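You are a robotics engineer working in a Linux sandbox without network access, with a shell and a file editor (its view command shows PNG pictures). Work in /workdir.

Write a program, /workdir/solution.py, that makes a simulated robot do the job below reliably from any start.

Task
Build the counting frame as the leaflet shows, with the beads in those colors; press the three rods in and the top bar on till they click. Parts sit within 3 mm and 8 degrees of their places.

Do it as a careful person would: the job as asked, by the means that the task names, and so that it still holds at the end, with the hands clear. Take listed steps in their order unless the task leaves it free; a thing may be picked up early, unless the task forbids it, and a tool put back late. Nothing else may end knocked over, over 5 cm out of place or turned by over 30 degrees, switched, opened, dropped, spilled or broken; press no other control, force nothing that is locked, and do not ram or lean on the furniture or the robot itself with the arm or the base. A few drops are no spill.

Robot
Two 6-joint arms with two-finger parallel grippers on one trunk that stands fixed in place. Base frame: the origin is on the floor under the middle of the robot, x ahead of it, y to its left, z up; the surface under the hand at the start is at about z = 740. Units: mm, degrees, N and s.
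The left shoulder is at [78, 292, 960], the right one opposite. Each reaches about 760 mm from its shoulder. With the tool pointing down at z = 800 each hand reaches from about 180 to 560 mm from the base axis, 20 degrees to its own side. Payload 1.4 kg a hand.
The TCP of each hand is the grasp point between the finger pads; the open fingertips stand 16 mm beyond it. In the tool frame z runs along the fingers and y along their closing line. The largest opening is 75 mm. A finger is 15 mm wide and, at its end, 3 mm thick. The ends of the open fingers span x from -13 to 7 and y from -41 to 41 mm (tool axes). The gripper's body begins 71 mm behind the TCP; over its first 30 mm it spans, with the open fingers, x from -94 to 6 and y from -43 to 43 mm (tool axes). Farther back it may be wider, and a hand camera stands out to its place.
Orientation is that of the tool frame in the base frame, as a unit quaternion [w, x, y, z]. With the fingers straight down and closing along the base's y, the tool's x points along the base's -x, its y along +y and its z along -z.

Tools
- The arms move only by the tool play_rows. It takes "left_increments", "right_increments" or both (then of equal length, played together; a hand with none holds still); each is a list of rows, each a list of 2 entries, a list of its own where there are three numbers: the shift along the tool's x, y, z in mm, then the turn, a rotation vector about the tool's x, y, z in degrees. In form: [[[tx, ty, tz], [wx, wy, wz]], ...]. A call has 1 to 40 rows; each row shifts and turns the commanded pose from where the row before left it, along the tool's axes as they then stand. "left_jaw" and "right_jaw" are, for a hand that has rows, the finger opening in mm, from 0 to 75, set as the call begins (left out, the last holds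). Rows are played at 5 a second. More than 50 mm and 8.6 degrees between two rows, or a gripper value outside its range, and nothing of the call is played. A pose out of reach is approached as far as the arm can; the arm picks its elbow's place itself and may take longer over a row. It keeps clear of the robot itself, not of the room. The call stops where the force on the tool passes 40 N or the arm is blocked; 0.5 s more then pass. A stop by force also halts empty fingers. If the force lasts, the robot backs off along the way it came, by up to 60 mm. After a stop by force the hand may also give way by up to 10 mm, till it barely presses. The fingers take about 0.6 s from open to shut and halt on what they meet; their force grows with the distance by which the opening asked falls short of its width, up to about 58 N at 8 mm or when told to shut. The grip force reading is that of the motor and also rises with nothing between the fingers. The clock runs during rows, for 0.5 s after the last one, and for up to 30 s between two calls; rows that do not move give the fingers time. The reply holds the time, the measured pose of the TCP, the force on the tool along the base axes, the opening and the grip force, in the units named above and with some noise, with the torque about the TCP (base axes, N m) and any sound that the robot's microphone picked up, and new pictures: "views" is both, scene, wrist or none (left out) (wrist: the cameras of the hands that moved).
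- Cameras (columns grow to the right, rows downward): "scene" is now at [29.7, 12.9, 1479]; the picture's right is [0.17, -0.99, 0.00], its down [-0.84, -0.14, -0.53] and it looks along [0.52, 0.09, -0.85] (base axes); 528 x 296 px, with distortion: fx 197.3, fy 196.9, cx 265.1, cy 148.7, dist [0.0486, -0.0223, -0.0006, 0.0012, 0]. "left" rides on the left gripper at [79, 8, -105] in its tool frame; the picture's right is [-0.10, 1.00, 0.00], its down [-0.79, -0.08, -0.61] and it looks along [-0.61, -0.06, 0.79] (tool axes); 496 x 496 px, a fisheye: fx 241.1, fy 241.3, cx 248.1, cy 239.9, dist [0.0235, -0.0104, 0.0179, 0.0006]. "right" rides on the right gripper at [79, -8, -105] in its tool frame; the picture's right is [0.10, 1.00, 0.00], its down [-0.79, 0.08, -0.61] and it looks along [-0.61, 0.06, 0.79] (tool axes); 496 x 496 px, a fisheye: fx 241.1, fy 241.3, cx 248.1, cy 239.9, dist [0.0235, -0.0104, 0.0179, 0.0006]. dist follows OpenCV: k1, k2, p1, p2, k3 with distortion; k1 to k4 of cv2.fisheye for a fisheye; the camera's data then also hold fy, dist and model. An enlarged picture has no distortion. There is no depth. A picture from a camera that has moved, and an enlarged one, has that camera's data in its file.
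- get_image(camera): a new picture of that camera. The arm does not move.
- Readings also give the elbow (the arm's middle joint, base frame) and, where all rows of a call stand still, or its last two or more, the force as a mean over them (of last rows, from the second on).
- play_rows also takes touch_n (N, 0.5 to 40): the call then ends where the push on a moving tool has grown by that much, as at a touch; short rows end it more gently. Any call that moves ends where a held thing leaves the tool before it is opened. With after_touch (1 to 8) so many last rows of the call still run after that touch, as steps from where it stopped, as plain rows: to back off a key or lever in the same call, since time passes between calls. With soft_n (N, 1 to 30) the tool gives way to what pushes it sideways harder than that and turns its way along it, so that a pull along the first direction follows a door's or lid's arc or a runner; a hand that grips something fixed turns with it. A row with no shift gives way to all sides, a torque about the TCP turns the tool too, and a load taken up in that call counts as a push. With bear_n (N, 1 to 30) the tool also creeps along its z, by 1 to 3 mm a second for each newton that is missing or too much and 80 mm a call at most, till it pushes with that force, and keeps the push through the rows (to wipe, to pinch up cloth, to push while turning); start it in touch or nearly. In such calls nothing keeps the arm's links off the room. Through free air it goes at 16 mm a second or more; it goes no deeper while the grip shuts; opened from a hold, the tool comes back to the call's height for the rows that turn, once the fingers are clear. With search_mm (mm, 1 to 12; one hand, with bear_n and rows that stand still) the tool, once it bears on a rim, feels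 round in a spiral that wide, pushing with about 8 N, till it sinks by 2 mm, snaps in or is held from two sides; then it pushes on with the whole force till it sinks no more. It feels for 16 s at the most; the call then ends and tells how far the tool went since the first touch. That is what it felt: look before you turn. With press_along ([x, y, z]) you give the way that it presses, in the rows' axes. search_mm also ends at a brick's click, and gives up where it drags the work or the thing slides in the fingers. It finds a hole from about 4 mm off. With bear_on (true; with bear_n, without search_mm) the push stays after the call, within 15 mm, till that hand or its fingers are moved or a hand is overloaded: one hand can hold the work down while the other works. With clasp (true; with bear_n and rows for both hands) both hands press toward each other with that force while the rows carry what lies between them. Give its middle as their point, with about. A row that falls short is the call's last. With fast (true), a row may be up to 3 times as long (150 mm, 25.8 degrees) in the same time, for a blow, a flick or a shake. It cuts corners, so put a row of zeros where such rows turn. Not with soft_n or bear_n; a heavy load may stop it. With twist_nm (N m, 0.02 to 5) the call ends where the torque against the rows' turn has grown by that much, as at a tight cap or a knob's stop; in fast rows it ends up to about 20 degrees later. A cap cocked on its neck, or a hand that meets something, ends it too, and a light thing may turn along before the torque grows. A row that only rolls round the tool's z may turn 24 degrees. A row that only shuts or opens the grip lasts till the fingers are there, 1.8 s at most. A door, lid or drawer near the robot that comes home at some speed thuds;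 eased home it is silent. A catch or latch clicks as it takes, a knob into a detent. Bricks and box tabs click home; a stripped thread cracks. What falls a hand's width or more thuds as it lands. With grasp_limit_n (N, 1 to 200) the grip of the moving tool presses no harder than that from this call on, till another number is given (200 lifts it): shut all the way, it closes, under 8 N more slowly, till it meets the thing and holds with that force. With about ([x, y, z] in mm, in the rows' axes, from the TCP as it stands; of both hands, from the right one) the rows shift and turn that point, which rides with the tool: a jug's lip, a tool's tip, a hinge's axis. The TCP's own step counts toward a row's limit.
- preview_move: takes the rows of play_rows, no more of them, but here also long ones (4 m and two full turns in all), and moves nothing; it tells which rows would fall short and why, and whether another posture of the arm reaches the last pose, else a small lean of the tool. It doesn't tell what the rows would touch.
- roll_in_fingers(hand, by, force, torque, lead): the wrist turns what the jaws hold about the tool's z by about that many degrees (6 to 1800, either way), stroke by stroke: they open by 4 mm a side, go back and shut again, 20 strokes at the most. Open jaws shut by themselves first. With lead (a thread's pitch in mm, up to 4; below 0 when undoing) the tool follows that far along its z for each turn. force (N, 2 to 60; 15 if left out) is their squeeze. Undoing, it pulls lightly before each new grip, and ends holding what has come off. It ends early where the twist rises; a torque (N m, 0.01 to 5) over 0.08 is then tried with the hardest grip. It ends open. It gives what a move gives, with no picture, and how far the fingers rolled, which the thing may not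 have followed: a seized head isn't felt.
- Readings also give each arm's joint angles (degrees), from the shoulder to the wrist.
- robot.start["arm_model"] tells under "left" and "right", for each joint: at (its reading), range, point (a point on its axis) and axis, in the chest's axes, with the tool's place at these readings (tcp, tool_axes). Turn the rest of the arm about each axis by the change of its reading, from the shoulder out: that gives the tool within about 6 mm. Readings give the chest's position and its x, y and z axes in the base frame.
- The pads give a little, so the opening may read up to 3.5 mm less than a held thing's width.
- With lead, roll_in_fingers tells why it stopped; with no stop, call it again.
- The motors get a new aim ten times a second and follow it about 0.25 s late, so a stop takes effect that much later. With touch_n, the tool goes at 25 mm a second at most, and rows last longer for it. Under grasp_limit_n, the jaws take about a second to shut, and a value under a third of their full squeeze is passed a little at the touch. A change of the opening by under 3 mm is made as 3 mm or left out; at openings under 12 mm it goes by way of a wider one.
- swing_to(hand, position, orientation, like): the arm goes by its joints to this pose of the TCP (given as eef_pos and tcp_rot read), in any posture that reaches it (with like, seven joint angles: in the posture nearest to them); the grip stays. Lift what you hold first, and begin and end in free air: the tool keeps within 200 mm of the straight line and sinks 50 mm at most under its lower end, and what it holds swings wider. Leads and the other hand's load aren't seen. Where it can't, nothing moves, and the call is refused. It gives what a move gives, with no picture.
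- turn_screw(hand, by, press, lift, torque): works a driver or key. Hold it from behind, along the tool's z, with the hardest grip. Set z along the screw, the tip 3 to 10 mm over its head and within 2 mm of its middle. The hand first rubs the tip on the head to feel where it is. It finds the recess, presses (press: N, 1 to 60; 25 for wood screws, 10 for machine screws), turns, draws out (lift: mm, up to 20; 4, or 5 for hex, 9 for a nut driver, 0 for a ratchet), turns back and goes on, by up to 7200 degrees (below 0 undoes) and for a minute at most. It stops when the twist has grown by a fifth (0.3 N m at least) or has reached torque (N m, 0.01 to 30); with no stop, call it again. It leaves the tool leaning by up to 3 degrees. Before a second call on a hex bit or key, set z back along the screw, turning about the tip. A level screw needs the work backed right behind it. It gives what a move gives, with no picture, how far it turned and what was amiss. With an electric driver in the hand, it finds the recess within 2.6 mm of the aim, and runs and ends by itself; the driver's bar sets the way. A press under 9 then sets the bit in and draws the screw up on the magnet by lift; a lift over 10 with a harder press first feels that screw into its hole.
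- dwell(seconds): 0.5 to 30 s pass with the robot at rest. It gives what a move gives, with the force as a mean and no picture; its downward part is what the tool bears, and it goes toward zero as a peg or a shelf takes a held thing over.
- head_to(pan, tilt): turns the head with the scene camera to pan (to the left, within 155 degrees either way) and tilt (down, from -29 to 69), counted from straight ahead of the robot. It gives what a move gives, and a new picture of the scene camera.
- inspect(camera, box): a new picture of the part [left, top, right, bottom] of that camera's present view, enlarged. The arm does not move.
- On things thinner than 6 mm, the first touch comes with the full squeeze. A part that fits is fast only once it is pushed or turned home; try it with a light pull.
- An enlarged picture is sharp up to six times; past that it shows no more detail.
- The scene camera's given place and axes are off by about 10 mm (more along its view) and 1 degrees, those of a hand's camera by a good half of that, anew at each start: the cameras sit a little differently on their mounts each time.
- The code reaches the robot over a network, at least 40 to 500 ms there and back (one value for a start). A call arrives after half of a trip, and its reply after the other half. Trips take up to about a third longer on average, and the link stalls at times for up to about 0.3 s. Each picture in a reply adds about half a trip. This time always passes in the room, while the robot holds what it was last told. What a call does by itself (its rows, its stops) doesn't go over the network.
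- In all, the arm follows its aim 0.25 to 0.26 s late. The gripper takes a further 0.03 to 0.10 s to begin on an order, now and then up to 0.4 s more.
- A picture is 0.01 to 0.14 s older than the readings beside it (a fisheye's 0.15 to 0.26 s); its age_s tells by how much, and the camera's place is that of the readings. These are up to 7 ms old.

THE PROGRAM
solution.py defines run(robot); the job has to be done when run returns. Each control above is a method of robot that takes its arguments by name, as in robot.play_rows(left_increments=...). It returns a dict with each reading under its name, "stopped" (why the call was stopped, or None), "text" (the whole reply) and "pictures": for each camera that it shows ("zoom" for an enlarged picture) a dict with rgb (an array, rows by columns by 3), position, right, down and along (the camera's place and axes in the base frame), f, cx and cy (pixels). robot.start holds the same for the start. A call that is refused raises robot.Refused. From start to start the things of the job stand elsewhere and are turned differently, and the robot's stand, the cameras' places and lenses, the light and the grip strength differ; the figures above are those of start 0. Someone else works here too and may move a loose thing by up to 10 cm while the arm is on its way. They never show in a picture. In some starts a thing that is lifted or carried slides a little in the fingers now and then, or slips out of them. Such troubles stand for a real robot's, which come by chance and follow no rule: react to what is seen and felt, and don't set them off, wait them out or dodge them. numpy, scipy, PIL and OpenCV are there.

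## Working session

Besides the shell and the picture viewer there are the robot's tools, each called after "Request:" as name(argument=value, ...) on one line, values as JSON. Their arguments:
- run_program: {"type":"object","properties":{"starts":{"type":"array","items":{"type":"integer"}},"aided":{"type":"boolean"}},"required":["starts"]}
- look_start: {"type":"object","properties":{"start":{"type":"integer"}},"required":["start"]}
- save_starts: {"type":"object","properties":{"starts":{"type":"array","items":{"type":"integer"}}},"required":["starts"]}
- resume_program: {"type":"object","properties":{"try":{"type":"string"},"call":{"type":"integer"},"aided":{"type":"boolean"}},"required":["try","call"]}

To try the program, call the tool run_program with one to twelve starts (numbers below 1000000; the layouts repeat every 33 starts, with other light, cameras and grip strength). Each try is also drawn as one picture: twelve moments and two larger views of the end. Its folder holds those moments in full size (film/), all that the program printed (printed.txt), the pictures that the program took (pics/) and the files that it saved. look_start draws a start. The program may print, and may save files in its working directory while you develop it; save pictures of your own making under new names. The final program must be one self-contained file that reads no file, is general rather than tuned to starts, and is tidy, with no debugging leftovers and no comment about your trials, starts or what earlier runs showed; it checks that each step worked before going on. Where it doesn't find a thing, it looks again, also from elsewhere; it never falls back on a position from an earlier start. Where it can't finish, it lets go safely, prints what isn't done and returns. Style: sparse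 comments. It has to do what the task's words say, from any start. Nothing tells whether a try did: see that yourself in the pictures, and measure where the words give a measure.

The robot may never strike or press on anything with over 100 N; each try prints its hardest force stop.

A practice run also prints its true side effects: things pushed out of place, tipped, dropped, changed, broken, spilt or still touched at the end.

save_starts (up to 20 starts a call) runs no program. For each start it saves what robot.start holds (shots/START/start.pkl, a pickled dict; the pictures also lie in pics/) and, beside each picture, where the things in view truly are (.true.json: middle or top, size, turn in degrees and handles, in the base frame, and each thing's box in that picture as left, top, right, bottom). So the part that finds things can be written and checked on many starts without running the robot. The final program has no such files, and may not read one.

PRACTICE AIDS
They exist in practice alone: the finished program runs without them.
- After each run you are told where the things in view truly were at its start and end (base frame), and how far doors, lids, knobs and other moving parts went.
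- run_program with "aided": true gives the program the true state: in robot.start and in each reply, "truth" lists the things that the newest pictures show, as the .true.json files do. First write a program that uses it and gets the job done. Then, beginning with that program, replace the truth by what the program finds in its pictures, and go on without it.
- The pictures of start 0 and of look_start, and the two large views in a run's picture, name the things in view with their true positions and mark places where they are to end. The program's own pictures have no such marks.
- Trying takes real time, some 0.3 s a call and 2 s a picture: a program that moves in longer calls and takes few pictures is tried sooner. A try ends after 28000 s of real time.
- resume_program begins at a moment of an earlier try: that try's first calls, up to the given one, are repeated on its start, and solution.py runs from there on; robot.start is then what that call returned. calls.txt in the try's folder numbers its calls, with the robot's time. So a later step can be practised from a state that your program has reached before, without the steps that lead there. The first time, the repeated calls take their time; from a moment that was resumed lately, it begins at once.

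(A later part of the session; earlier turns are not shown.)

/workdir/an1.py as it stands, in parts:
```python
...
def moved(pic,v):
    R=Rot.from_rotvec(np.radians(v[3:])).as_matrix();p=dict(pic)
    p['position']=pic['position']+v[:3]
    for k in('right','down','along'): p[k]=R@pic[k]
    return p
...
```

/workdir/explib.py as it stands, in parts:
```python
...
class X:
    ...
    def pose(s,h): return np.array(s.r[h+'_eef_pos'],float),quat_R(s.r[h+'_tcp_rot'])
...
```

View /workdir/tmp/m.png

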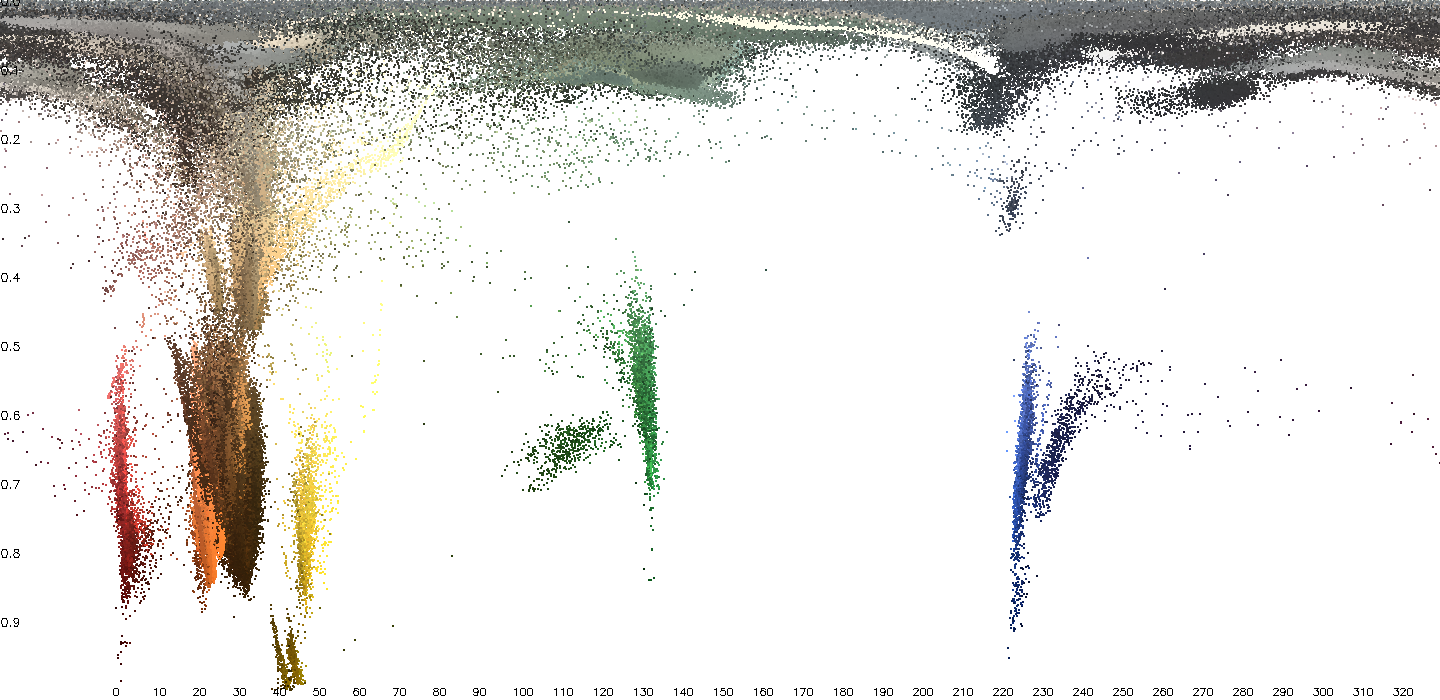

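```bash
mkdir -p /workdir/src; cd /workdir/src; cat > a_geom.py <<'E'
"""Builds the counting frame: rods, beads, middle beam, yellow beads, top bar."""
import itertools

import cv2
import numpy as np
from scipy.spatial import ConvexHull
from scipy.spatial.transform import Rotation

TABLE = 740.0
HANDS = ("left", "right")
SIDE = {"left": 1, "right": -1}
UP = np.array([0.0, 0.0, 1.0])
norm = np.linalg.norm


# ---------------------------------------------------------------- geometry

def spin(axis, degrees):
    c, s = np.cos(np.radians(degrees)), np.sin(np.radians(degrees))
    i, j = (axis + 1) % 3, (axis + 2) % 3
    R = np.eye(3)
    R[i, i], R[i, j], R[j, i], R[j, j] = c, -s, s, c
    return R


def frame(p=(0, 0, 0), R=None):
    T = np.eye(4)
    T[:3, 3] = p
    if R is not None:
        T[:3, :3] = R
    return T


def flat(x, y, z, yaw=0.0):
    return frame((x, y, z), spin(2, yaw))


def inv(T):
    return frame(-T[:3, :3].T @ T[:3, 3], T[:3, :3].T)


def carry(T, P):
    return np.asarray(P, float) @ T[:3, :3].T + T[:3, 3]


def turn(degrees):
    return cv2.Rodrigues(np.radians(np.array(degrees, float)))[0]


def turn_of(R):
    return np.degrees(Rotation.from_matrix(R).as_rotvec())


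def step(v):
    return frame(v[:3], turn(v[3:]))


def step_of(T):
    return np.r_[T[:3, 3], turn_of(T[:3, :3])]


def shifted(T, by):
    return frame(T[:3, 3] + by, T[:3, :3])


def raised(T, by):
    return shifted(T, UP * by)


def between(A, B, s):
    R = A[:3, :3] @ turn(s * turn_of(A[:3, :3].T @ B[:3, :3]))
    return frame((1 - s) * A[:3, 3] + s * B[:3, 3], R)


def yaw_of(T):
    return np.degrees(np.arctan2(T[1, 0], T[0, 0]))


def wrap(a, period=360.0):
    return (a + period / 2) % period - period / 2


def unit(v):
    return v / (norm(v, axis=-1, keepdims=True) + 1e-12)


def lean_of(T):
    return np.degrees(np.arccos(np.clip(T[2, 2], -1, 1)))


def aligning(a, b):
    """The least rotation that takes direction a to direction b."""
    c = np.cross(a, b)
    return turn(unit(c) * np.degrees(np.arctan2(norm(c), a @ b)))


def circle(r, z, x=0.0, y=0.0, n=32):
    a = np.arange(n) * 2 * np.pi / n
    return np.c_[x + r * np.cos(a), y + r * np.sin(a), np.full(n, float(z))]


def lathe(profile, x=0.0, y=0.0, n=32):
    return np.vstack([circle(r, z, x, y, n) for r, z in profile])


def block(xs, ys, zs):
    return np.array(list(itertools.product(xs, ys, zs)), float)


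def oblong(x, y, z):
    return np.array([[-x, -y, z], [x, -y, z], [x, y, z], [-x, y, z]], float)


class Solid:
    """A convex body, for hiding and for clearance."""

    def __init__(self, points):
        planes = np.unique(ConvexHull(points).equations.round(4), axis=0)
        self.points, self.normals, self.offsets = points, planes[:, :3], planes[:, 3]
        self.centre = (points.min(0) + points.max(0)) / 2
        self.radius = norm(points - self.centre, axis=1).max()

    def distance(self, P):
        return (P @ self.normals.T + self.offsets).max(-1)

    def hides(self, eye, P, margin):
        a = self.normals @ eye + self.offsets - margin
        d = (P - eye) @ self.normals.T
        d[np.abs(d) < 1e-9] = 1e-9
        t = -a / d
        enter = np.maximum(np.where(d < 0, t, 0).max(1), 0)
        leave = np.minimum(np.where(d > 0, t, 1).min(1), 1 - 2.0 / norm(P - eye, axis=1))
        return enter < leave


E
cat > c_vision.py <<'E'
# ---------------------------------------------------------------- pictures

# hue from, hue to, least and most saturation, least brightness (grey is 1)
COLOURS = {
    "red": (-14, 11, 0.42, 2, 0.15),
    "blue": (210, 255, 0.40, 2, 0.15),
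    "green": (98, 150, 0.36, 2, 0.15),
    "yellow": (41, 64, 0.52, 2, 0.30),
    "orange": (13, 29, 0.56, 2, 0.30),
    "brown": (13, 31, 0.47, 2, 0.20),
    "tan": (27, 62, 0.19, 0.64, 0.42),
    "white": (0, 360, -1, 0.17, 0.85),
}


def ramp(x, width):
    return np.clip(0.5 + x / width, 0, 1)


def likeness(rgb, colour):
    hsv = cv2.cvtColor(rgb, cv2.COLOR_RGB2HSV)
    h, s, v = hsv[..., 0], hsv[..., 1], hsv[..., 2]
    if colour == "black":
        return ramp(0.55 - v, 0.2) * ramp(0.12 - s * v, 0.06)
    h0, h1, s0, s1, v0 = COLOURS[colour]
    hue = 1.0 if h1 - h0 >= 360 else ramp((h1 - h0) / 2 - np.abs(wrap(h - (h0 + h1) / 2)), 5)
    return hue * ramp(s - s0, 0.12) * ramp(s1 - s, 0.1) * ramp(v - v0, 0.15)


def grey_of(rgb):
    rgb = rgb.reshape(-1, 3).astype(np.float32)
    top = rgb.max(1)
    dull = rgb[(top > 70) & (top < 245) & (top - rgb.min(1) < 0.2 * top)]
    grey = np.median(dull, 0)
    return np.median(dull[np.ptp(dull / grey, axis=1) < 0.1], 0)


class Picture:
    def __init__(self, data, grey):
        self.rgb = cv2.GaussianBlur(data["rgb"].astype(np.float32), (0, 0), 0.7) / grey
        self.size = np.array(self.rgb.shape[1::-1])
        self.f = np.array([data["f"], data.get("fy", data["f"])])
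        self.c = np.array([data["cx"], data["cy"]])
        self.lens, self.k = data.get("model"), data.get("dist")
        u, _, vt = np.linalg.svd(np.array([data["right"], data["down"], data["along"]]).T)
        self.read = frame(data["position"], u @ vt)
        self.pose = self.read

    def bend(self, r):
        k, r2 = self.k, r * r
        if self.lens == "fisheye":
            return 1 + r2 * (k[0] + r2 * (k[1] + r2 * (k[2] + r2 * k[3])))
        return 1 + r2 * (k[0] + r2 * k[1]) if self.lens else np.ones_like(r)

    def pixels(self, P):
        """Pixels of points given in the camera's frame."""
        side = norm(P[..., :2], axis=-1) + 1e-9
        if self.lens == "fisheye":
            r = np.arctan2(side, P[..., 2])
        else:
            r = side / np.maximum(P[..., 2], 1e-3)
        return P[..., :2] * (r * self.bend(np.minimum(r, 1.5)) / side)[..., None] * self.f + self.c

    def rays(self, uv):
        u = (np.asarray(uv, float) - self.c) / self.f
        r = bent = norm(u, axis=-1) + 1e-9
        for _ in range(8):
            r = bent / self.bend(r)
        angle = r if self.lens == "fisheye" else np.arctan(r)
        return np.concatenate([u * (np.sin(angle) / bent)[..., None], np.cos(angle)[..., None]], -1)

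    def project(self, P):
        return self.pixels(carry(inv(self.pose), P))

    def on_level(self, uv, z):
        d = self.rays(uv) @ self.pose[:3, :3].T
        return self.pose[:3, 3] + d * (z - self.pose[2, 3]) / np.minimum(d[..., 2:], -1e-3)

    def shows(self, uv, rim=3):
        inside = ((uv >= rim) & (uv < self.size - 1 - rim)).all(-1)
        return inside & (norm(uv - self.c, axis=-1) < 272) if self.lens == "fisheye" else inside

    def sample(self, uv):
        return cv2.remap(self.rgb, uv.astype(np.float32), None, cv2.INTER_LINEAR,
                         borderMode=cv2.BORDER_REPLICATE)


class Edge:
    """The outline of a convex body or, given the way it faces, the rim of a flat patch or hole."""

    def __init__(self, points, colour, solid=0, facing=None, hole=False, heights=None, dense=1.0):
        self.points, self.colour, self.solid = points, colour, solid
        self.facing, self.hole, self.heights, self.dense = facing, hole, heights, dense
        self.centre = points.mean(0)

    def samples(self, eye, f):
        """Points along the edge, and points a little off the coloured side."""
        if self.facing is not None and unit(eye - self.centre) @ self.facing < 0.15:
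            return np.zeros((2, 0, 3))
        along = unit(self.centre - eye)
        across = aligning(UP, along)[:, :2]
        d = self.points - eye
        plane = (d @ across) / np.maximum(d @ along, 1.0)[:, None]
        ring = cv2.convexHull(plane.astype(np.float32) * 1000, returnPoints=False).ravel()
        if len(ring) < 3:
            return np.zeros((2, 0, 3))
        a, b = d[ring], d[np.roll(ring, -1)]
        normals = unit(np.cross(a, b)) * (1 if self.hole else -1)
        normals *= np.sign(np.sum(np.cross(a, b) @ along))
        ends = np.cumsum(norm(unit(b) - unit(a), axis=1))
        n = int(np.clip(self.dense * ends[-1] * f / 5, 14, 90 * self.dense))
        at = (np.arange(n) + 0.5) / n * ends[-1]
        i = np.searchsorted(ends, at)
        begins = np.r_[0, ends[:-1]]
        s = ((at - begins[i]) / (ends[i] - begins[i]))[:, None]
        ra, rb = norm(a[i], axis=1)[:, None], norm(b[i], axis=1)[:, None]
        s = s * ra / (s * ra + (1 - s) * rb)
        P = eye + a[i] * (1 - s) + b[i] * s
        keep = np.ones(n, bool)
        if self.heights:
            keep = (P[:, 2] > self.heights[0]) & (P[:, 2] < self.heights[1])
        return np.array([P, P + normals[i] * 0.1])[:, keep]


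def visible_edges(pic, model, T, screens):
    """Unhidden edge points of a model at T (camera frame), their pixels, normals and colours."""
    eye = inv(T)[:3, 3]
    parts = [e.samples(eye, pic.f[0]) for e in model.edges]
    P, Q = np.concatenate(parts, 1)
    index = np.repeat(np.arange(len(parts)), [p.shape[1] for p in parts])
    C = carry(T, P)
    uv = pic.pixels(C)
    keep = pic.shows(uv) & (C[:, 2] > 15)
    own = np.array([e.solid for e in model.edges])[index]
    for i, solid in enumerate(model.solids):
        keep &= (own == i) | ~solid.hides(eye, P, 0.4)
    for solid, to_solid, margin in screens:
        if keep.any():
            keep[keep] = ~solid.hides(to_solid[:3, 3], carry(to_solid, C[keep]), margin)
    normal = unit(pic.pixels(carry(T, Q[keep])) - uv[keep])
    return P[keep], uv[keep], normal, np.array([e.colour for e in model.edges])[index[keep]]


def find_edges(pic, uv, normal, colours, reach):
    """How far along each normal its edge lies (px), and how well it shows."""
    pitch = max(0.5, reach.max() / 28)
    half, gap = max(1, round(1.0 / pitch)), max(1, round(2.0 / pitch))
    n = int(np.ceil(reach.max() / pitch)) + gap + 1
    t = np.arange(-n, n + 1) * pitch
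    line = uv[:, None] + t[:, None] * normal[:, None]
    side = normal[:, None, ::-1] * [1, -1]
    rgb = (pic.sample(line - side) + pic.sample(line) + pic.sample(line + side)) / 3
    change = np.roll(rgb, half, 1) - np.roll(rgb, -half, 1)
    strength = norm(change, axis=2)
    score = np.zeros_like(strength)
    for colour in set(colours):
        k = colours == colour
        like = likeness(rgb[k], colour)
        inner, outer = np.roll(like, gap, 1), np.roll(like, -gap, 1)
        if colour in ("white", "black"):
            strength[k] = np.maximum(change[k].sum(2) * (0.6 if colour == "white" else -0.6), 0)
            outer = outer * 0.3
        score[k] = strength[k] / (strength[k] + 0.25) * inner * (1 - 0.8 * outer)
    peak = (strength >= np.roll(strength, 1, 1)) & (strength > np.roll(strength, -1, 1))
    score *= peak & (np.abs(t) <= reach[:, None])
    best = (score * np.exp(-0.7 * (t / reach[:, None]) ** 2)).argmax(1).clip(1, 2 * n - 1)
    rows = np.arange(len(uv))
    a, b, c = (strength[rows, best + i] for i in (-1, 0, 1))
    offset = t[best] + pitch * np.clip(0.5 * (a - c) / np.minimum(a - 2 * b + c, -1e-6), -1, 1)
    return offset, np.clip((score[rows, best] - 0.04) / 0.3, 0, 1)


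class Fit:
    """A model's pose in the camera's frame, fitted to the edges in pictures from one place."""

    def __init__(self, pics, model, T, spread, screens=(), reach=6.0):
        guess, prior = T, np.diag(1 / np.array(spread, float) ** 2)
        self.pose, self.share, self.count, self.info = T, 0.0, 0, np.zeros((6, 6))
        reaches = [reach * 0.6 ** i for i in range(8) if reach * 0.6 ** i > 1.2] + [1.2, 1.0]
        for mm in reaches:
            found = [self.measure(pic, model, T, screens, mm) for pic in pics]
            if not any(found):
                return
            J, offset, weight, scale = (np.concatenate(x) for x in zip(*filter(None, found)))
            drift, v = step_of(inv(guess) @ T), np.zeros(6)
            for width in (0.7, 0.45, 0.3, 0.2, 0.2):
                soft = np.maximum(scale * width, 0.45)
                w = weight / (1 + ((offset - J @ v) / soft) ** 2) ** 2 / (2 * soft) ** 2
                info = J.T @ (J * w[:, None])
                v = np.linalg.solve(info + prior, J.T @ (w * offset) - prior @ drift)
            T = T @ step(v)
        hit = (weight > 0.15) & (np.abs(offset - J @ v) < np.maximum(0.9, 0.45 * scale))
        self.pose, self.share, self.count = T, hit.mean(), int(hit.sum())
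        self.info = info * min(1.0, 60 / max(self.count, 1))

    @staticmethod
    def measure(pic, model, T, screens, mm):
        P, uv, normal, colours = visible_edges(pic, model, T, screens)
        if len(P) < 6:
            return None
        scale = np.maximum(mm * pic.f[0] / norm(carry(T, P), axis=1), 2.0)
        offset, weight = find_edges(pic, uv, normal, colours, scale)
        J = [((pic.pixels(carry(T @ step(e * 0.02), P)) - uv) * normal).sum(1) / 0.02
             for e in np.eye(6)]
        return np.transpose(J), offset, weight, scale


E
cd /workdir; cat > dims.py <<'E'
import sys,pickle,json,glob
for f in('src/a_geom.py','src/c_vision.py'): exec(open(f).read())
np.set_printoptions(precision=2,suppress=True,linewidth=200)
class M:
    def __init__(s,e,so): s.edges=e;s.solids=[Solid(x) for x in so]
D=dict(fz=20,sole=4,pitch=44,post=82,r1=10.5,z1=100,r2=8.5,z2=140,r3=5,hole=6.2,dot=7,doty=25,fy=45,fx=100,
 bx=82,bh1=9,bh2=7,bp=44,tx=95,ty=16,tz=18,rx=70,ry=20,rz=26,rp=50,rr=6,rt=140,rc=2.5,bf=5,bz=16,bhole=6.5,bd=1.3,br=17)
def foot(d):
    e=[Edge(block((-d['fx'],d['fx']),(-d['fy'],d['fy']),(d['sole'],d['fz'])),'tan',dense=2)];so=[block((-100,100),(-45,45),(0,d['fz']))]
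    for x in(-d['post'],d['post']):
        for r,z0,z1 in((d['r1'],d['fz'],d['z1']),(d['r2'],d['z1'],d['z2']),(d['r3'],d['z2'],152)):
            e.append(Edge(lathe([(r,z0),(r,z1-1),(r-1,z1)],x),'brown',len(so)));so.append(lathe([(r,z0),(r,z1-1)],x,n=12))
    for i,c in enumerate(('red','blue','green')):
        e.append(Edge(circle(d['hole'],d['fz'],(i-1)*d['pitch']),'tan',facing=UP,hole=True))
        e.append(Edge(circle(d['dot'],d['fz'],(i-1)*d['pitch'],-d['doty']),c,facing=UP))
    return M(e,so)
def beam(d):
    e=[Edge(oblong(95,14,12),'white',facing=UP,dense=2)]
    for x,r in((-d['bx'],d['bh1']),(d['bx'],d['bh1']),(-d['bp'],d['bh2']),(0,d['bh2']),(d['bp'],d['bh2'])): e.append(Edge(circle(r,12,x),'white',facing=UP,hole=True))
    return M(e,[block((-95,95),(-14,14),(0,12))])
def bar(d):
    b=block((-d['tx'],d['tx']),(-d['ty'],d['ty']),(0,d['tz']));return M([Edge(b,'orange',dense=2)],[b])
def rack(d):
    b=block((-d['rx'],d['rx']),(-d['ry'],d['ry']),(0,d['rz']));e=[Edge(b,'brown',dense=2)];so=[b]
    for x in(-d['rp'],0,d['rp']):
        e.append(Edge(lathe([(d['rr'],d['rz']),(d['rr'],d['rt']-d['rc']*1.6),(d['rr']-d['rc'],d['rt'])],x),'tan',len(so),heights=(d['rz']+3,999)));so.append(lathe([(6,d['rz']),(6,d['rt'])],x,n=8))
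    return M(e,so)
def bead(d,c):
    f=d['bf'];pr=[(d['br']-f+f*np.sin(a),z0+s*f*np.cos(a)) for z0,s in((f,-1),(16-f,1)) for a in np.linspace(0,np.pi/2,5)]
    return M([Edge(lathe(pr),c)],[lathe(pr,n=8)])
def draw(pic,model,T,screens=(),img=None,sc=1,mm=1.5):
    if img is None: img=cv2.resize((np.clip(pic.rgb*.6,0,1)*255).astype(np.uint8)[...,::-1],None,fx=sc,fy=sc,interpolation=cv2.INTER_CUBIC).copy()
    P,uv,n,c=visible_edges(pic,model,T,screens)
    if len(P)<3: return img
    scale=np.maximum(mm*pic.f[0]/norm(carry(T,P),axis=1),2);o,w=find_edges(pic,uv,n,c,scale)
    for a,b,oo,ww,s in zip(uv,n,o,w,scale):
        ok=ww>.15 and abs(oo)<max(.9,.3*s)
        cv2.circle(img,tuple((((a+.5)*sc-.5)*16).astype(int)),16,(0,255,0) if ok else (255,0,255),-1,cv2.LINE_AA,4)
    return img
def load(f,grey=None):
    d=json.load(open(f[:-4]+'.json'));d['rgb']=cv2.imread(f)[...,::-1];return Picture(d,grey if grey is not None else grey_of(d['rgb']))
if __name__=='__main__':
    g=load('runs/003_start0/pics/000_scene.png');g=grey_of(cv2.imread('runs/003_start0/pics/000_scene.png')[...,::-1])
    p=load('runs/003_start0/pics/006_zoom.png',g)
    for n,uv,z in(('foot',[[109,86],[286,165]],760),('beam',[[111,180],[258,204]],752),('bar',[[70,202],[238,272]],758),('rack',[[334,91],[411,101]],766)): print(n,p.on_level(np.array(uv),z))
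    img=None
    for m,T in((foot(D),flat(554,-1,740,-83)),):
        F=Fit([p],m,inv(p.pose)@T,[20,20,20,2,2,5],reach=20);print(F.share,step_of(p.pose@F.pose));img=draw(p,m,F.pose,img=img,sc=3)
    cv2.imwrite('tmp/m.png',img)
E
python3 dims.py
```

```text
foot [[ 588.88  107.8   760.  ]
 [ 513.58 -101.47  760.  ]]
beam [[467.24  84.87 752.  ]
 [464.03 -75.58 752.  ]]
bar [[429.21 122.76 758.  ]
 [377.87 -60.32 758.  ]]
rack [[ 620.67 -150.1   766.  ]
 [ 620.89 -237.18  766.  ]]
0.6676136363636364 [564.55   4.04 731.42   1.33   0.22 -83.14]
```

View /workdir/tmp/m.png

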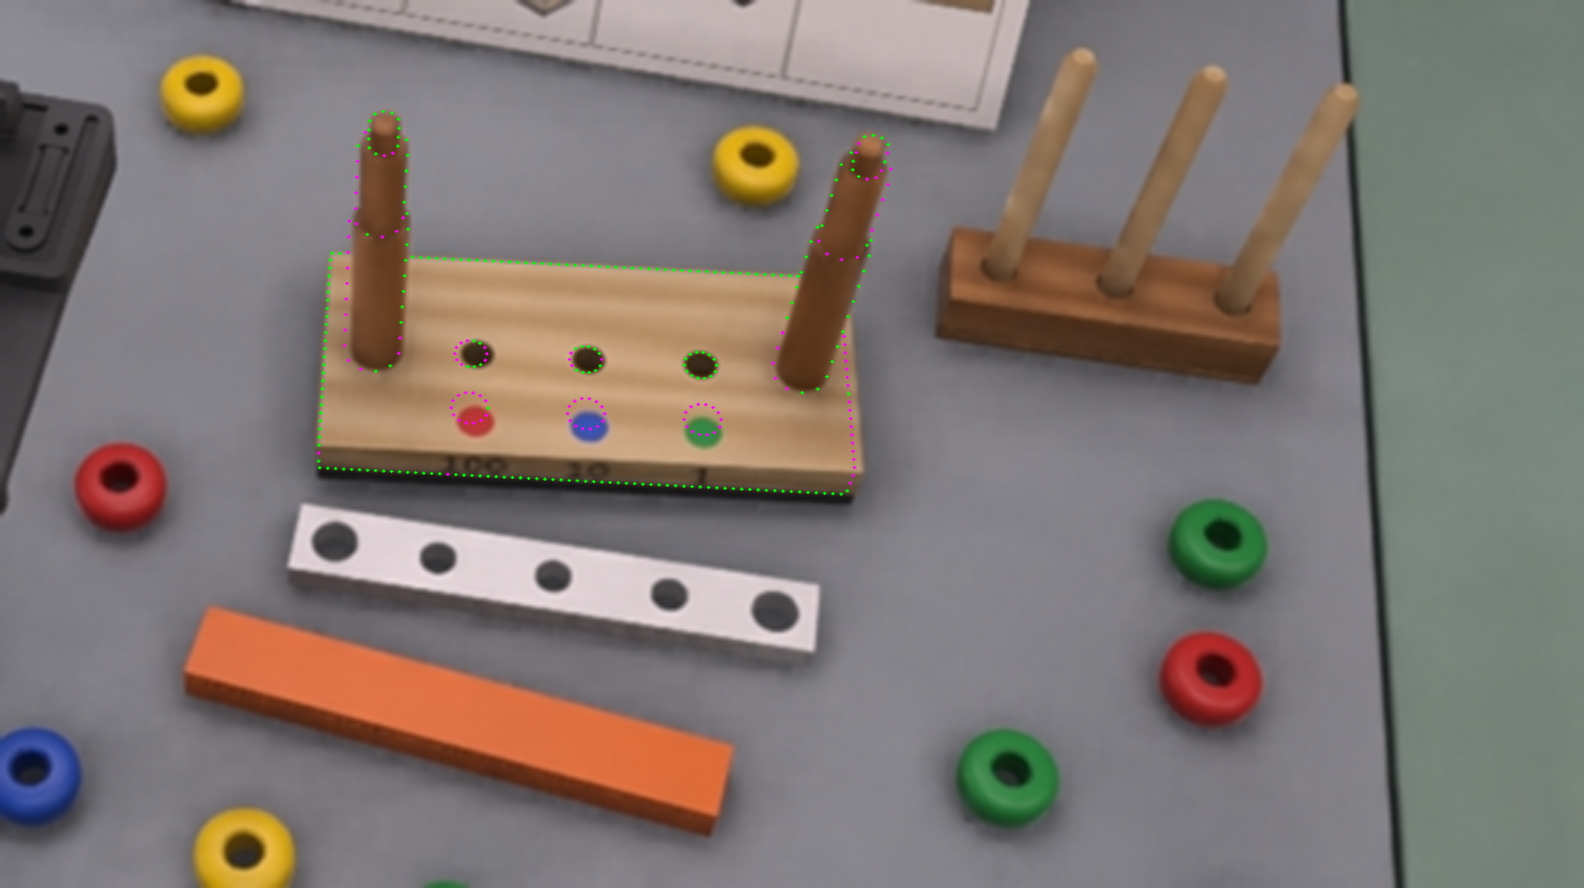

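```bash
cd /workdir; python3 - <<'E'
s=open('src/c_vision.py').read()
a=s.index("def grey_of");b=s.index("class Picture")
s=s[:a]+'''def grey_of(rgb):
    rgb = rgb.reshape(-1, 3).astype(np.float32)
    top = rgb.max(1)
    dull = (top > 70) & (top < 245) & (top - rgb.min(1) < 0.2 * top)
    return np.median(rgb[dull & (rgb[:, 1] < 0.527 * (rgb[:, 0] + rgb[:, 2]))], 0)


'''+s[b:]
open('src/c_vision.py','w').write(s)
E
cat > dims2.py <<'E'
exec(open('dims.py').read().split("if __name__")[0])
from scipy.spatial import cKDTree
D.update(pitch=42,post=80,doty=30,r1=10,r2=8,bx=80,bp=42,rx=62,rp=44,rz=26,rt=142,ty=15)
r3='runs/003_start0/pics/';r5='runs/005_start0/pics/'
G={c:grey_of(cv2.imread(r3+f'000_{c}.png')[...,::-1]) for c in('scene','left','right')}
groups=[('scene',[r3+f'00{i}_zoom.png' for i in(6,7,8)]),('right',[r5+f'0{i}_zoom.png' for i in(61,62,63)]+[r5+'060_right.png']),('right',[r5+f'0{i}_zoom.png' for i in(66,)]+[r5+'065_right.png']),('right',[r5+f'0{i}_zoom.png' for i in(69,70,72,73,74)]+[r5+'068_right.png'])]
fs=sorted(glob.glob(r5+'*_left.png'))[1:]
groups+=[('left',[f]) for f in fs[::2]]+[('right',[f]) for f in sorted(glob.glob(r5+'*_right.png'))[2:20:2]]
pics=[[load(f,G[c]) for f in fl] for c,fl in groups]
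TB=[t for t in json.load(open('shots/0/pics/000_scene.true.json'))['things'] if 'bead' in t['name']]
obj=[['foot',foot,flat(554,-1,740,-83)]]
for t in TB: obj.append(['bead',lambda d,c=t['name'].split()[0]:bead(d,c),flat(*t['centre'][:2],740)])
def allm(d):
    e=[];so=[]
    for n,f,T in obj:
        m=f(d)
        for x in m.edges: e.append(Edge(carry(T,x.points),x.colour,x.solid+len(so),x.facing,x.hole))
        so+=[carry(T,s.points) for s in m.solids]
    return M(e,so)
A=allm(D);cam=[]
C0=frame((450,0,740))
for e in A.edges: e.points=e.points-C0[:3,3];e.centre=e.points.mean(0)
A.solids=[Solid(s.points-C0[:3,3]) for s in A.solids]
for ps in pics:
    F=Fit(ps,A,inv(ps[0].read)@C0,[15,15,15,3,3,3],reach=18);cam.append(C0@inv(F.pose));print(round(F.share,2),end=' ')
keep=[i for i in range(len(pics))]
p=pics[0][0];p.pose=cam[0]
def two(uv,z):
    a,b=p.on_level(np.array(uv),z);d=b-a;return flat(*((a+b)/2)[:2],740,np.degrees(np.arctan2(d[1],d[0])))
obj+=[['beam',beam,two([[111,180],[258,204]],752)],['bar',bar,two([[67,213],[241,259]],758)],['rack',rack,two([[334,89],[411,100]],766)]]
free=[k for k in D if k not in('fx','fy','rc','bz','bhole','bd')]
for it,mm in enumerate((5,4,3,2,1.5,1.2,1,1)):
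    ms=[f(D) for n,f,T in obj];md={k:[f(dict(D,**{k:D[k]+.2})) if (n=='bead')==(k in('bf','br')) else None for n,f,T in obj] for k in free}
    N=len(free)+3*len(obj)+6*len(pics);H=np.eye(N)*.02;g=np.zeros(N)
    for i in range(1,16): j=len(free)+3*i;H[j,j]+=3;H[j+1,j+1]+=3;H[j+2,j+2]+=1;g[j:j+2]+=3*(np.array(TB[i-1]['centre'][:2])-obj[i][2][:2,3])
    for gi,ps in enumerate(pics):
        for pic in ps:
            for oi,(n,f,To) in enumerate(obj):
                T=inv(cam[gi])@To;P,uv,nr,c=visible_edges(pic,ms[oi],T,())
                if len(P)<8: continue
                sc=np.maximum(mm*pic.f[0]/norm(carry(T,P),axis=1),2);o,w=find_edges(pic,uv,nr,c,sc)
                w=w/(1+(o/np.maximum(.4,sc*.35))**2)**2/.5*(1 if gi<4 else .3);J=np.zeros((len(P),N))
                dif=lambda T2:((pic.pixels(carry(T2,P))-uv)*nr).sum(1)/.02
                for k,e in enumerate((0,1,5)): J[:,len(free)+3*oi+k]=dif(T@step(np.eye(6)[e]*.02))
                for k in range(6): J[:,len(free)+3*len(obj)+6*gi+k]=dif(inv(cam[gi]@step(np.eye(6)[k]*.02))@To)
                for k,key in enumerate(free):
                    m2=md[key][oi]
                    if m2 is None or gi>3 or all(np.array_equal(a.points,b.points) for a,b in zip(m2.edges,ms[oi].edges)): continue
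                    P2,uv2,n2,_=visible_edges(pic,m2,T,());ii=cKDTree(np.c_[uv2,n2*20]).query(np.c_[uv,nr*20])[1]
                    d=((uv2[ii]-uv)*unit(nr+n2[ii])).sum(1)/.2;J[:,k]=np.where(np.abs(d)<2*pic.f[0]/norm(carry(T,P),axis=1),d,0)
                H+=J.T@(J*w[:,None]);g+=J.T@(w*o)
    v=np.linalg.solve(H,g)
    for k,key in enumerate(free): D[key]=D[key]+v[k]
    for oi,o in enumerate(obj): a=v[len(free)+3*oi:][:3];o[2]=o[2]@step([a[0],a[1],0,0,0,a[2]*(o[0]!='bead')])
    for gi in range(len(pics)): cam[gi]=cam[gi]@step(v[len(free)+3*len(obj)+6*gi:][:6])
print();sd=np.sqrt(np.diag(np.linalg.inv(H)))
print(' '.join(f'{k}={D[k]:.1f}({sd[i]:.1f})' for i,k in enumerate(free)))
for n,f,T in obj:
    if n!='bead': print(n,T[:3,3],yaw_of(T))
ims=[]
for gi,k in((0,1),(0,2),(1,0),(1,1),(2,0),(3,3)):
    img=None
    for n,f,T in obj: img=draw(pics[gi][k],f(D),inv(cam[gi])@T,img=img,sc=1.6 if gi==0 else 1.13,mm=1)
    ims.append(img)
pickle.dump((cam,[(n,T) for n,f,T in obj]),open('tmp/dims.pkl','wb'))
cv2.imwrite('tmp/m.png',np.vstack([np.hstack(ims[:2])[:,:1680],np.hstack([ims[2],ims[4],ims[5]])[:,:1680]]))
E
time python3 dims2.py
```

```text
Traceback (most recent call last):
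  File "/workdir/dims2.py", line 9, in <module>
    pics=[[load(f,G[c]) for f in fl] for c,fl in groups]
           ~~~~^^^^^^^^
  File "<string>", line 41, in load
FileNotFoundError: [Errno 2] No such file or directory: 'runs/005_start0/pics/065_right.json'

real	0m0.630s
user	0m0.730s
sys	0m0.075s
```

View /workdir/tmp/m.png

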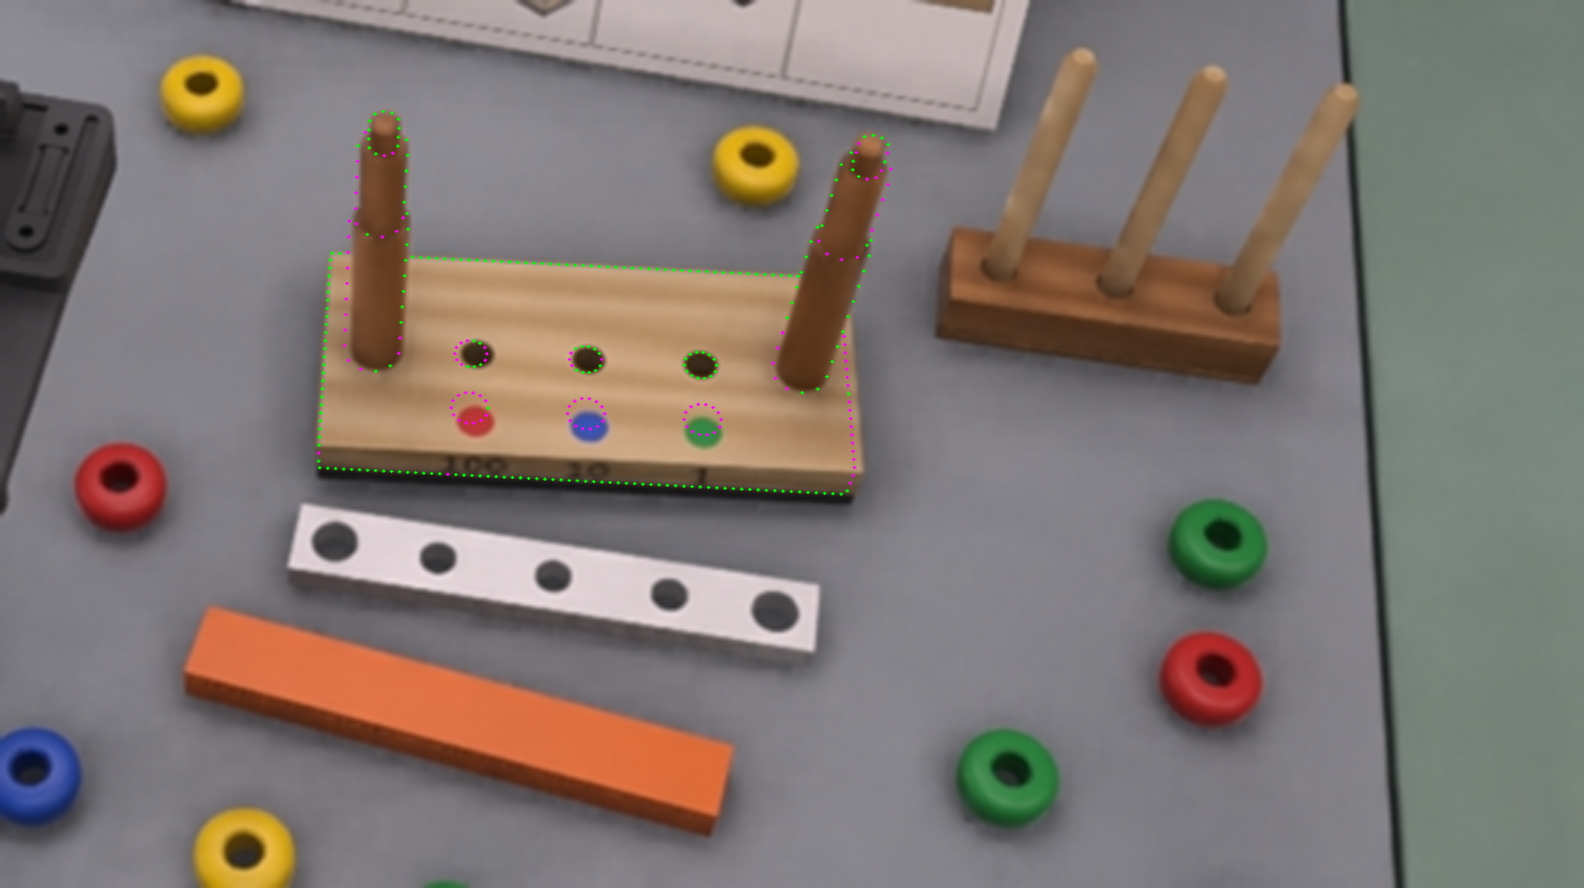

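```bash
cd /workdir; ls runs/005_start0/pics/06*right.png; sed -i "s/065_right/064_right/" dims2.py; time python3 dims2.py
```

```text
runs/005_start0/pics/060_right.png
runs/005_start0/pics/064_right.png
runs/005_start0/pics/068_right.png
0.71 0.59 0.67 0.5 0.65 0.54 0.69 0.67 0.67 0.7 0.42 0.65 0.6 0.65 0.5 0.71 0.64 0.64 0.67 0.58 0.59 0.63 0.58 0.28 
fz=24.1(0.0) sole=9.0(0.1) pitch=42.1(0.0) post=80.2(0.0) r1=9.9(0.0) z1=100.9(0.2) r2=7.9(0.0) z2=140.3(0.2) r3=4.9(0.1) hole=6.0(0.0) dot=6.7(0.0) doty=30.8(0.1) bx=80.1(0.1) bh1=8.4(0.0) bh2=6.5(0.0) bp=42.1(0.1) tx=95.0(0.1) ty=13.9(0.0) tz=16.9(0.1) rx=62.0(0.1) ry=18.0(0.1) rz=25.7(0.1) rp=44.1(0.0) rr=6.0(0.0) rt=143.2(0.1) bf=5.1(0.0) br=16.9(0.0)
foot [554.4   -1.27 740.  ] -82.98267918725746
beam [464.8   -0.39 740.  ] -90.11407373383908
bar [402.89  25.93 740.  ] -96.54310097524439
rack [ 624.93 -196.04  740.  ] -90.09158527448182
real	0m19.106s
user	0m32.430s
sys	0m0.193s
```

View /workdir/tmp/m.png

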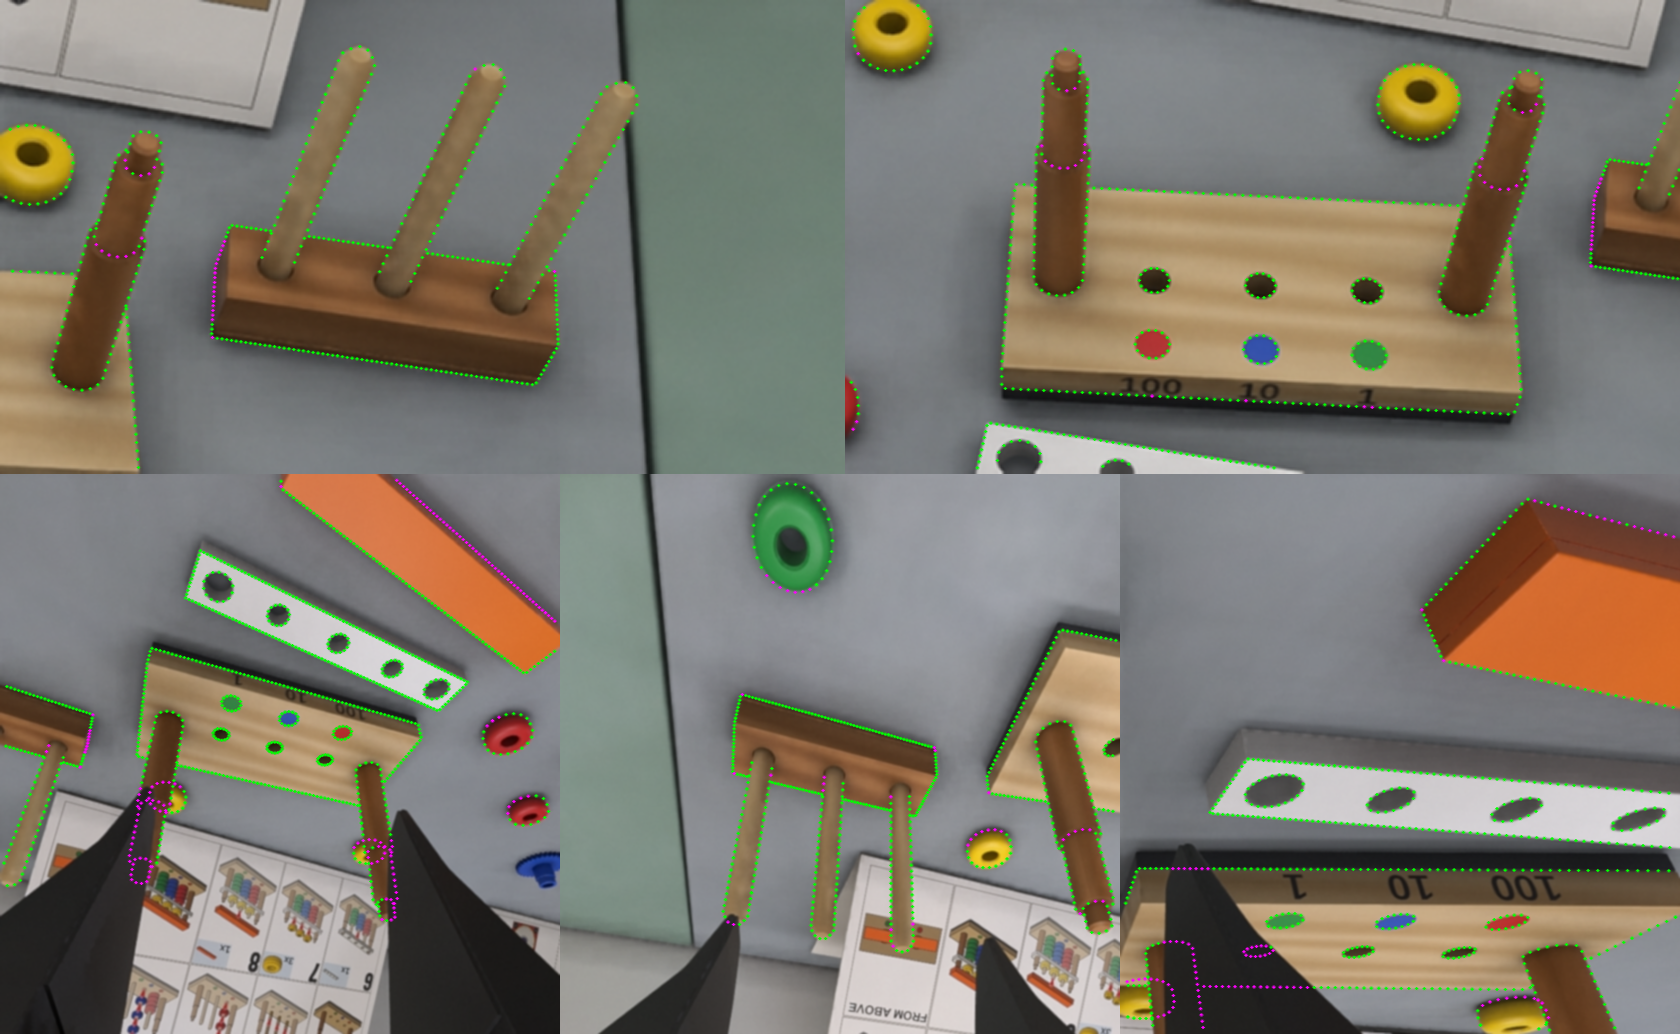

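```bash
cd /workdir
cat > fing.py <<'E'
exec(open('dims.py').read().split("if __name__")[0])
from scipy.spatial import cKDTree
def quat(q): return Rotation.from_quat([q[1],q[2],q[3],q[0]]).as_matrix()
F=dict(xa0=-5,xa1=6,t0=2.5,xb0=-28,t1=8.5,xb1=7,xc0=-65,t2=25,xc1=7,zt=16,yi=0,yj=0)
def fingers(d,w):
    e=[];so=[]
    for s in(1,-1):
        sec=lambda x0,x1,t,z,y0: [[x0,y0,z],[x1,y0,z],[x1,t,z],[x0,2.5,z]]
        A=sec(d['xa0'],d['xa1'],d['t0'],d['zt'],0);B=sec(d['xb0'],d['xb1'],d['t1'],-8,d['yi']);C=sec(d['xc0'],d['xc1'],d['t2'],-45,d['yj'])
        for pts,hh in((A+B,(-7,30)),(B+C,(-44,-9))):
            P=(np.array(pts,float)+[0,w/2,0])*[1,s,1]
            e.append(Edge(P,'black',len(so),heights=hh,dense=2));so.append(P)
    m=M(e,so);m.solids=[];return m
data=[]
for i in range(20):
    d=pickle.load(open(f'shots/{i}/start.pkl','rb'))
    for h in HANDS:
        p=Picture(d['pictures'][h],grey_of(d['pictures'][h]['rgb']));T=inv(p.read)@frame(d[h+'_eef_pos'],quat(d[h+'_tcp_rot']))
        data.append([p,T,T,75,h])
print(inv(data[0][1]),inv(data[1][1]))
for h in HANDS: print(np.mean([inv(x[1]) for x in data if x[4]==h],0)[:3].round(4).tolist())
free=[k for k in F if k not in('zt','xb1')]
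for it in range(4):
    sh=[]
    for x in data:
        f=Fit([x[0]],fingers(F,x[3]),x[1],[4,4,4,.5,.5,.5],reach=9);x[2]=f.pose;sh.append(f.share)
    for rep in range(3):
        N=len(free)+6*len(data);H=np.eye(N)*.05;g=np.zeros(N);m=fingers(F,75);md=[fingers(dict(F,**{k:F[k]+.2}),75) for k in free]
        for i,(pic,T0,T,w,h) in enumerate(data):
            P,uv,nr,c=visible_edges(pic,m,T,());o,w=find_edges(pic,uv,nr,c,np.full(len(P),3.));w=w/(1+(o/.7)**2)**2;J=np.zeros((len(P),N));j=len(free)+6*i
            for k in range(6): J[:,j+k]=((pic.pixels(carry(step(np.eye(6)[k]*.02)@T,P))-uv)*nr).sum(1)/.02
            for k,m2 in enumerate(md):
                P2,uv2,n2,_=visible_edges(pic,m2,T,());ii=cKDTree(np.c_[uv2,n2*20]).query(np.c_[uv,nr*20])[1];J[:,k]=np.clip(((uv2[ii]-uv)*unit(nr+n2[ii])).sum(1)/.2,-3,3)
            H+=J.T@(J*w[:,None]);g+=J.T@(w*o);pr=1/np.array([3,3,3,.35,.35,.35])**2;H[j:j+6,j:j+6]+=np.diag(pr);g[j:j+6]-=pr*step_of(T@inv(T0))
        v=np.linalg.solve(H,g)
        for k,key in enumerate(free): F[key]+=v[k]
        for i,x in enumerate(data): x[2]=step(v[len(free)+6*i:][:6])@x[2]
    print(np.round([np.min(sh),np.mean(sh)],2),{k:round(float(v),1) for k,v in F.items()})
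E=np.array([step_of(x[2]@inv(x[1])) for x in data]);print(E.mean(0),E.std(0),np.abs(E).max(0))
ims=[draw(x[0],fingers(F,75),x[2],sc=3.4,mm=1)[600:1150,420:1260] for x in data[:4]]
cv2.imwrite('tmp/m.png',np.vstack([np.hstack(ims[:2]),np.hstack(ims[2:])]))
E
time python3 fing.py
```

```text
[[  -0.1    -0.79   -0.61   79.82]
 [   1.     -0.07   -0.06    7.4 ]
 [   0.     -0.61    0.79 -104.46]
 [   0.      0.      0.      1.  ]] [[   0.1    -0.79   -0.61   78.67]
 [   1.      0.08    0.06   -7.56]
 [   0.     -0.61    0.79 -103.92]
 [   0.      0.      0.      1.  ]]
[[-0.0974, -0.787, -0.6092, 79.7351], [0.9952, -0.0769, -0.0598, 7.3131], [0.0002, -0.6121, 0.7907, -104.343]]
[[0.0969, -0.7872, -0.6091, 78.6706], [0.9953, 0.0769, 0.059, -7.5467], [0.0004, -0.6119, 0.7909, -104.1805]]
[0.23 0.46] {'xa0': -4.4, 'xa1': 5.5, 't0': 4.9, 'xb0': -28.2, 't1': 7.8, 'xb1': 7.0, 'xc0': -68.0, 't2': 23.9, 'xc1': 6.4, 'zt': 16.0, 'yi': 1.2, 'yj': 3.9}
[0.51 0.67] {'xa0': -3.9, 'xa1': 7.3, 't0': 3.7, 'xb0': -27.2, 't1': 7.9, 'xb1': 7.0, 'xc0': -58.9, 't2': 23.8, 'xc1': 6.5, 'zt': 16.0, 'yi': 1.1, 'yj': 2.4}
[0.67 0.88] {'xa0': -4.1, 'xa1': 8.0, 't0': 2.9, 'xb0': -24.7, 't1': 7.7, 'xb1': 7.0, 'xc0': -57.0, 't2': 21.9, 'xc1': 8.0, 'zt': 16.0, 'yi': 0.6, 'yj': 4.6}
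[0.69 0.91] {'xa0': -4.1, 'xa1': 8.1, 't0': 2.8, 'xb0': -24.3, 't1': 7.7, 'xb1': 7.0, 'xc0': -57.4, 't2': 21.8, 'xc1': 8.1, 'zt': 16.0, 'yi': 0.5, 'yj': 4.5}
[-0.38  1.44  0.53 -0.04 -0.04 -0.06] [2.98 3.4  6.02 0.2  0.17 0.38] [ 7.54  7.7  15.97  0.68  0.35  0.89]
real	0m11.232s
user	0m17.143s
sys	0m0.379s
```

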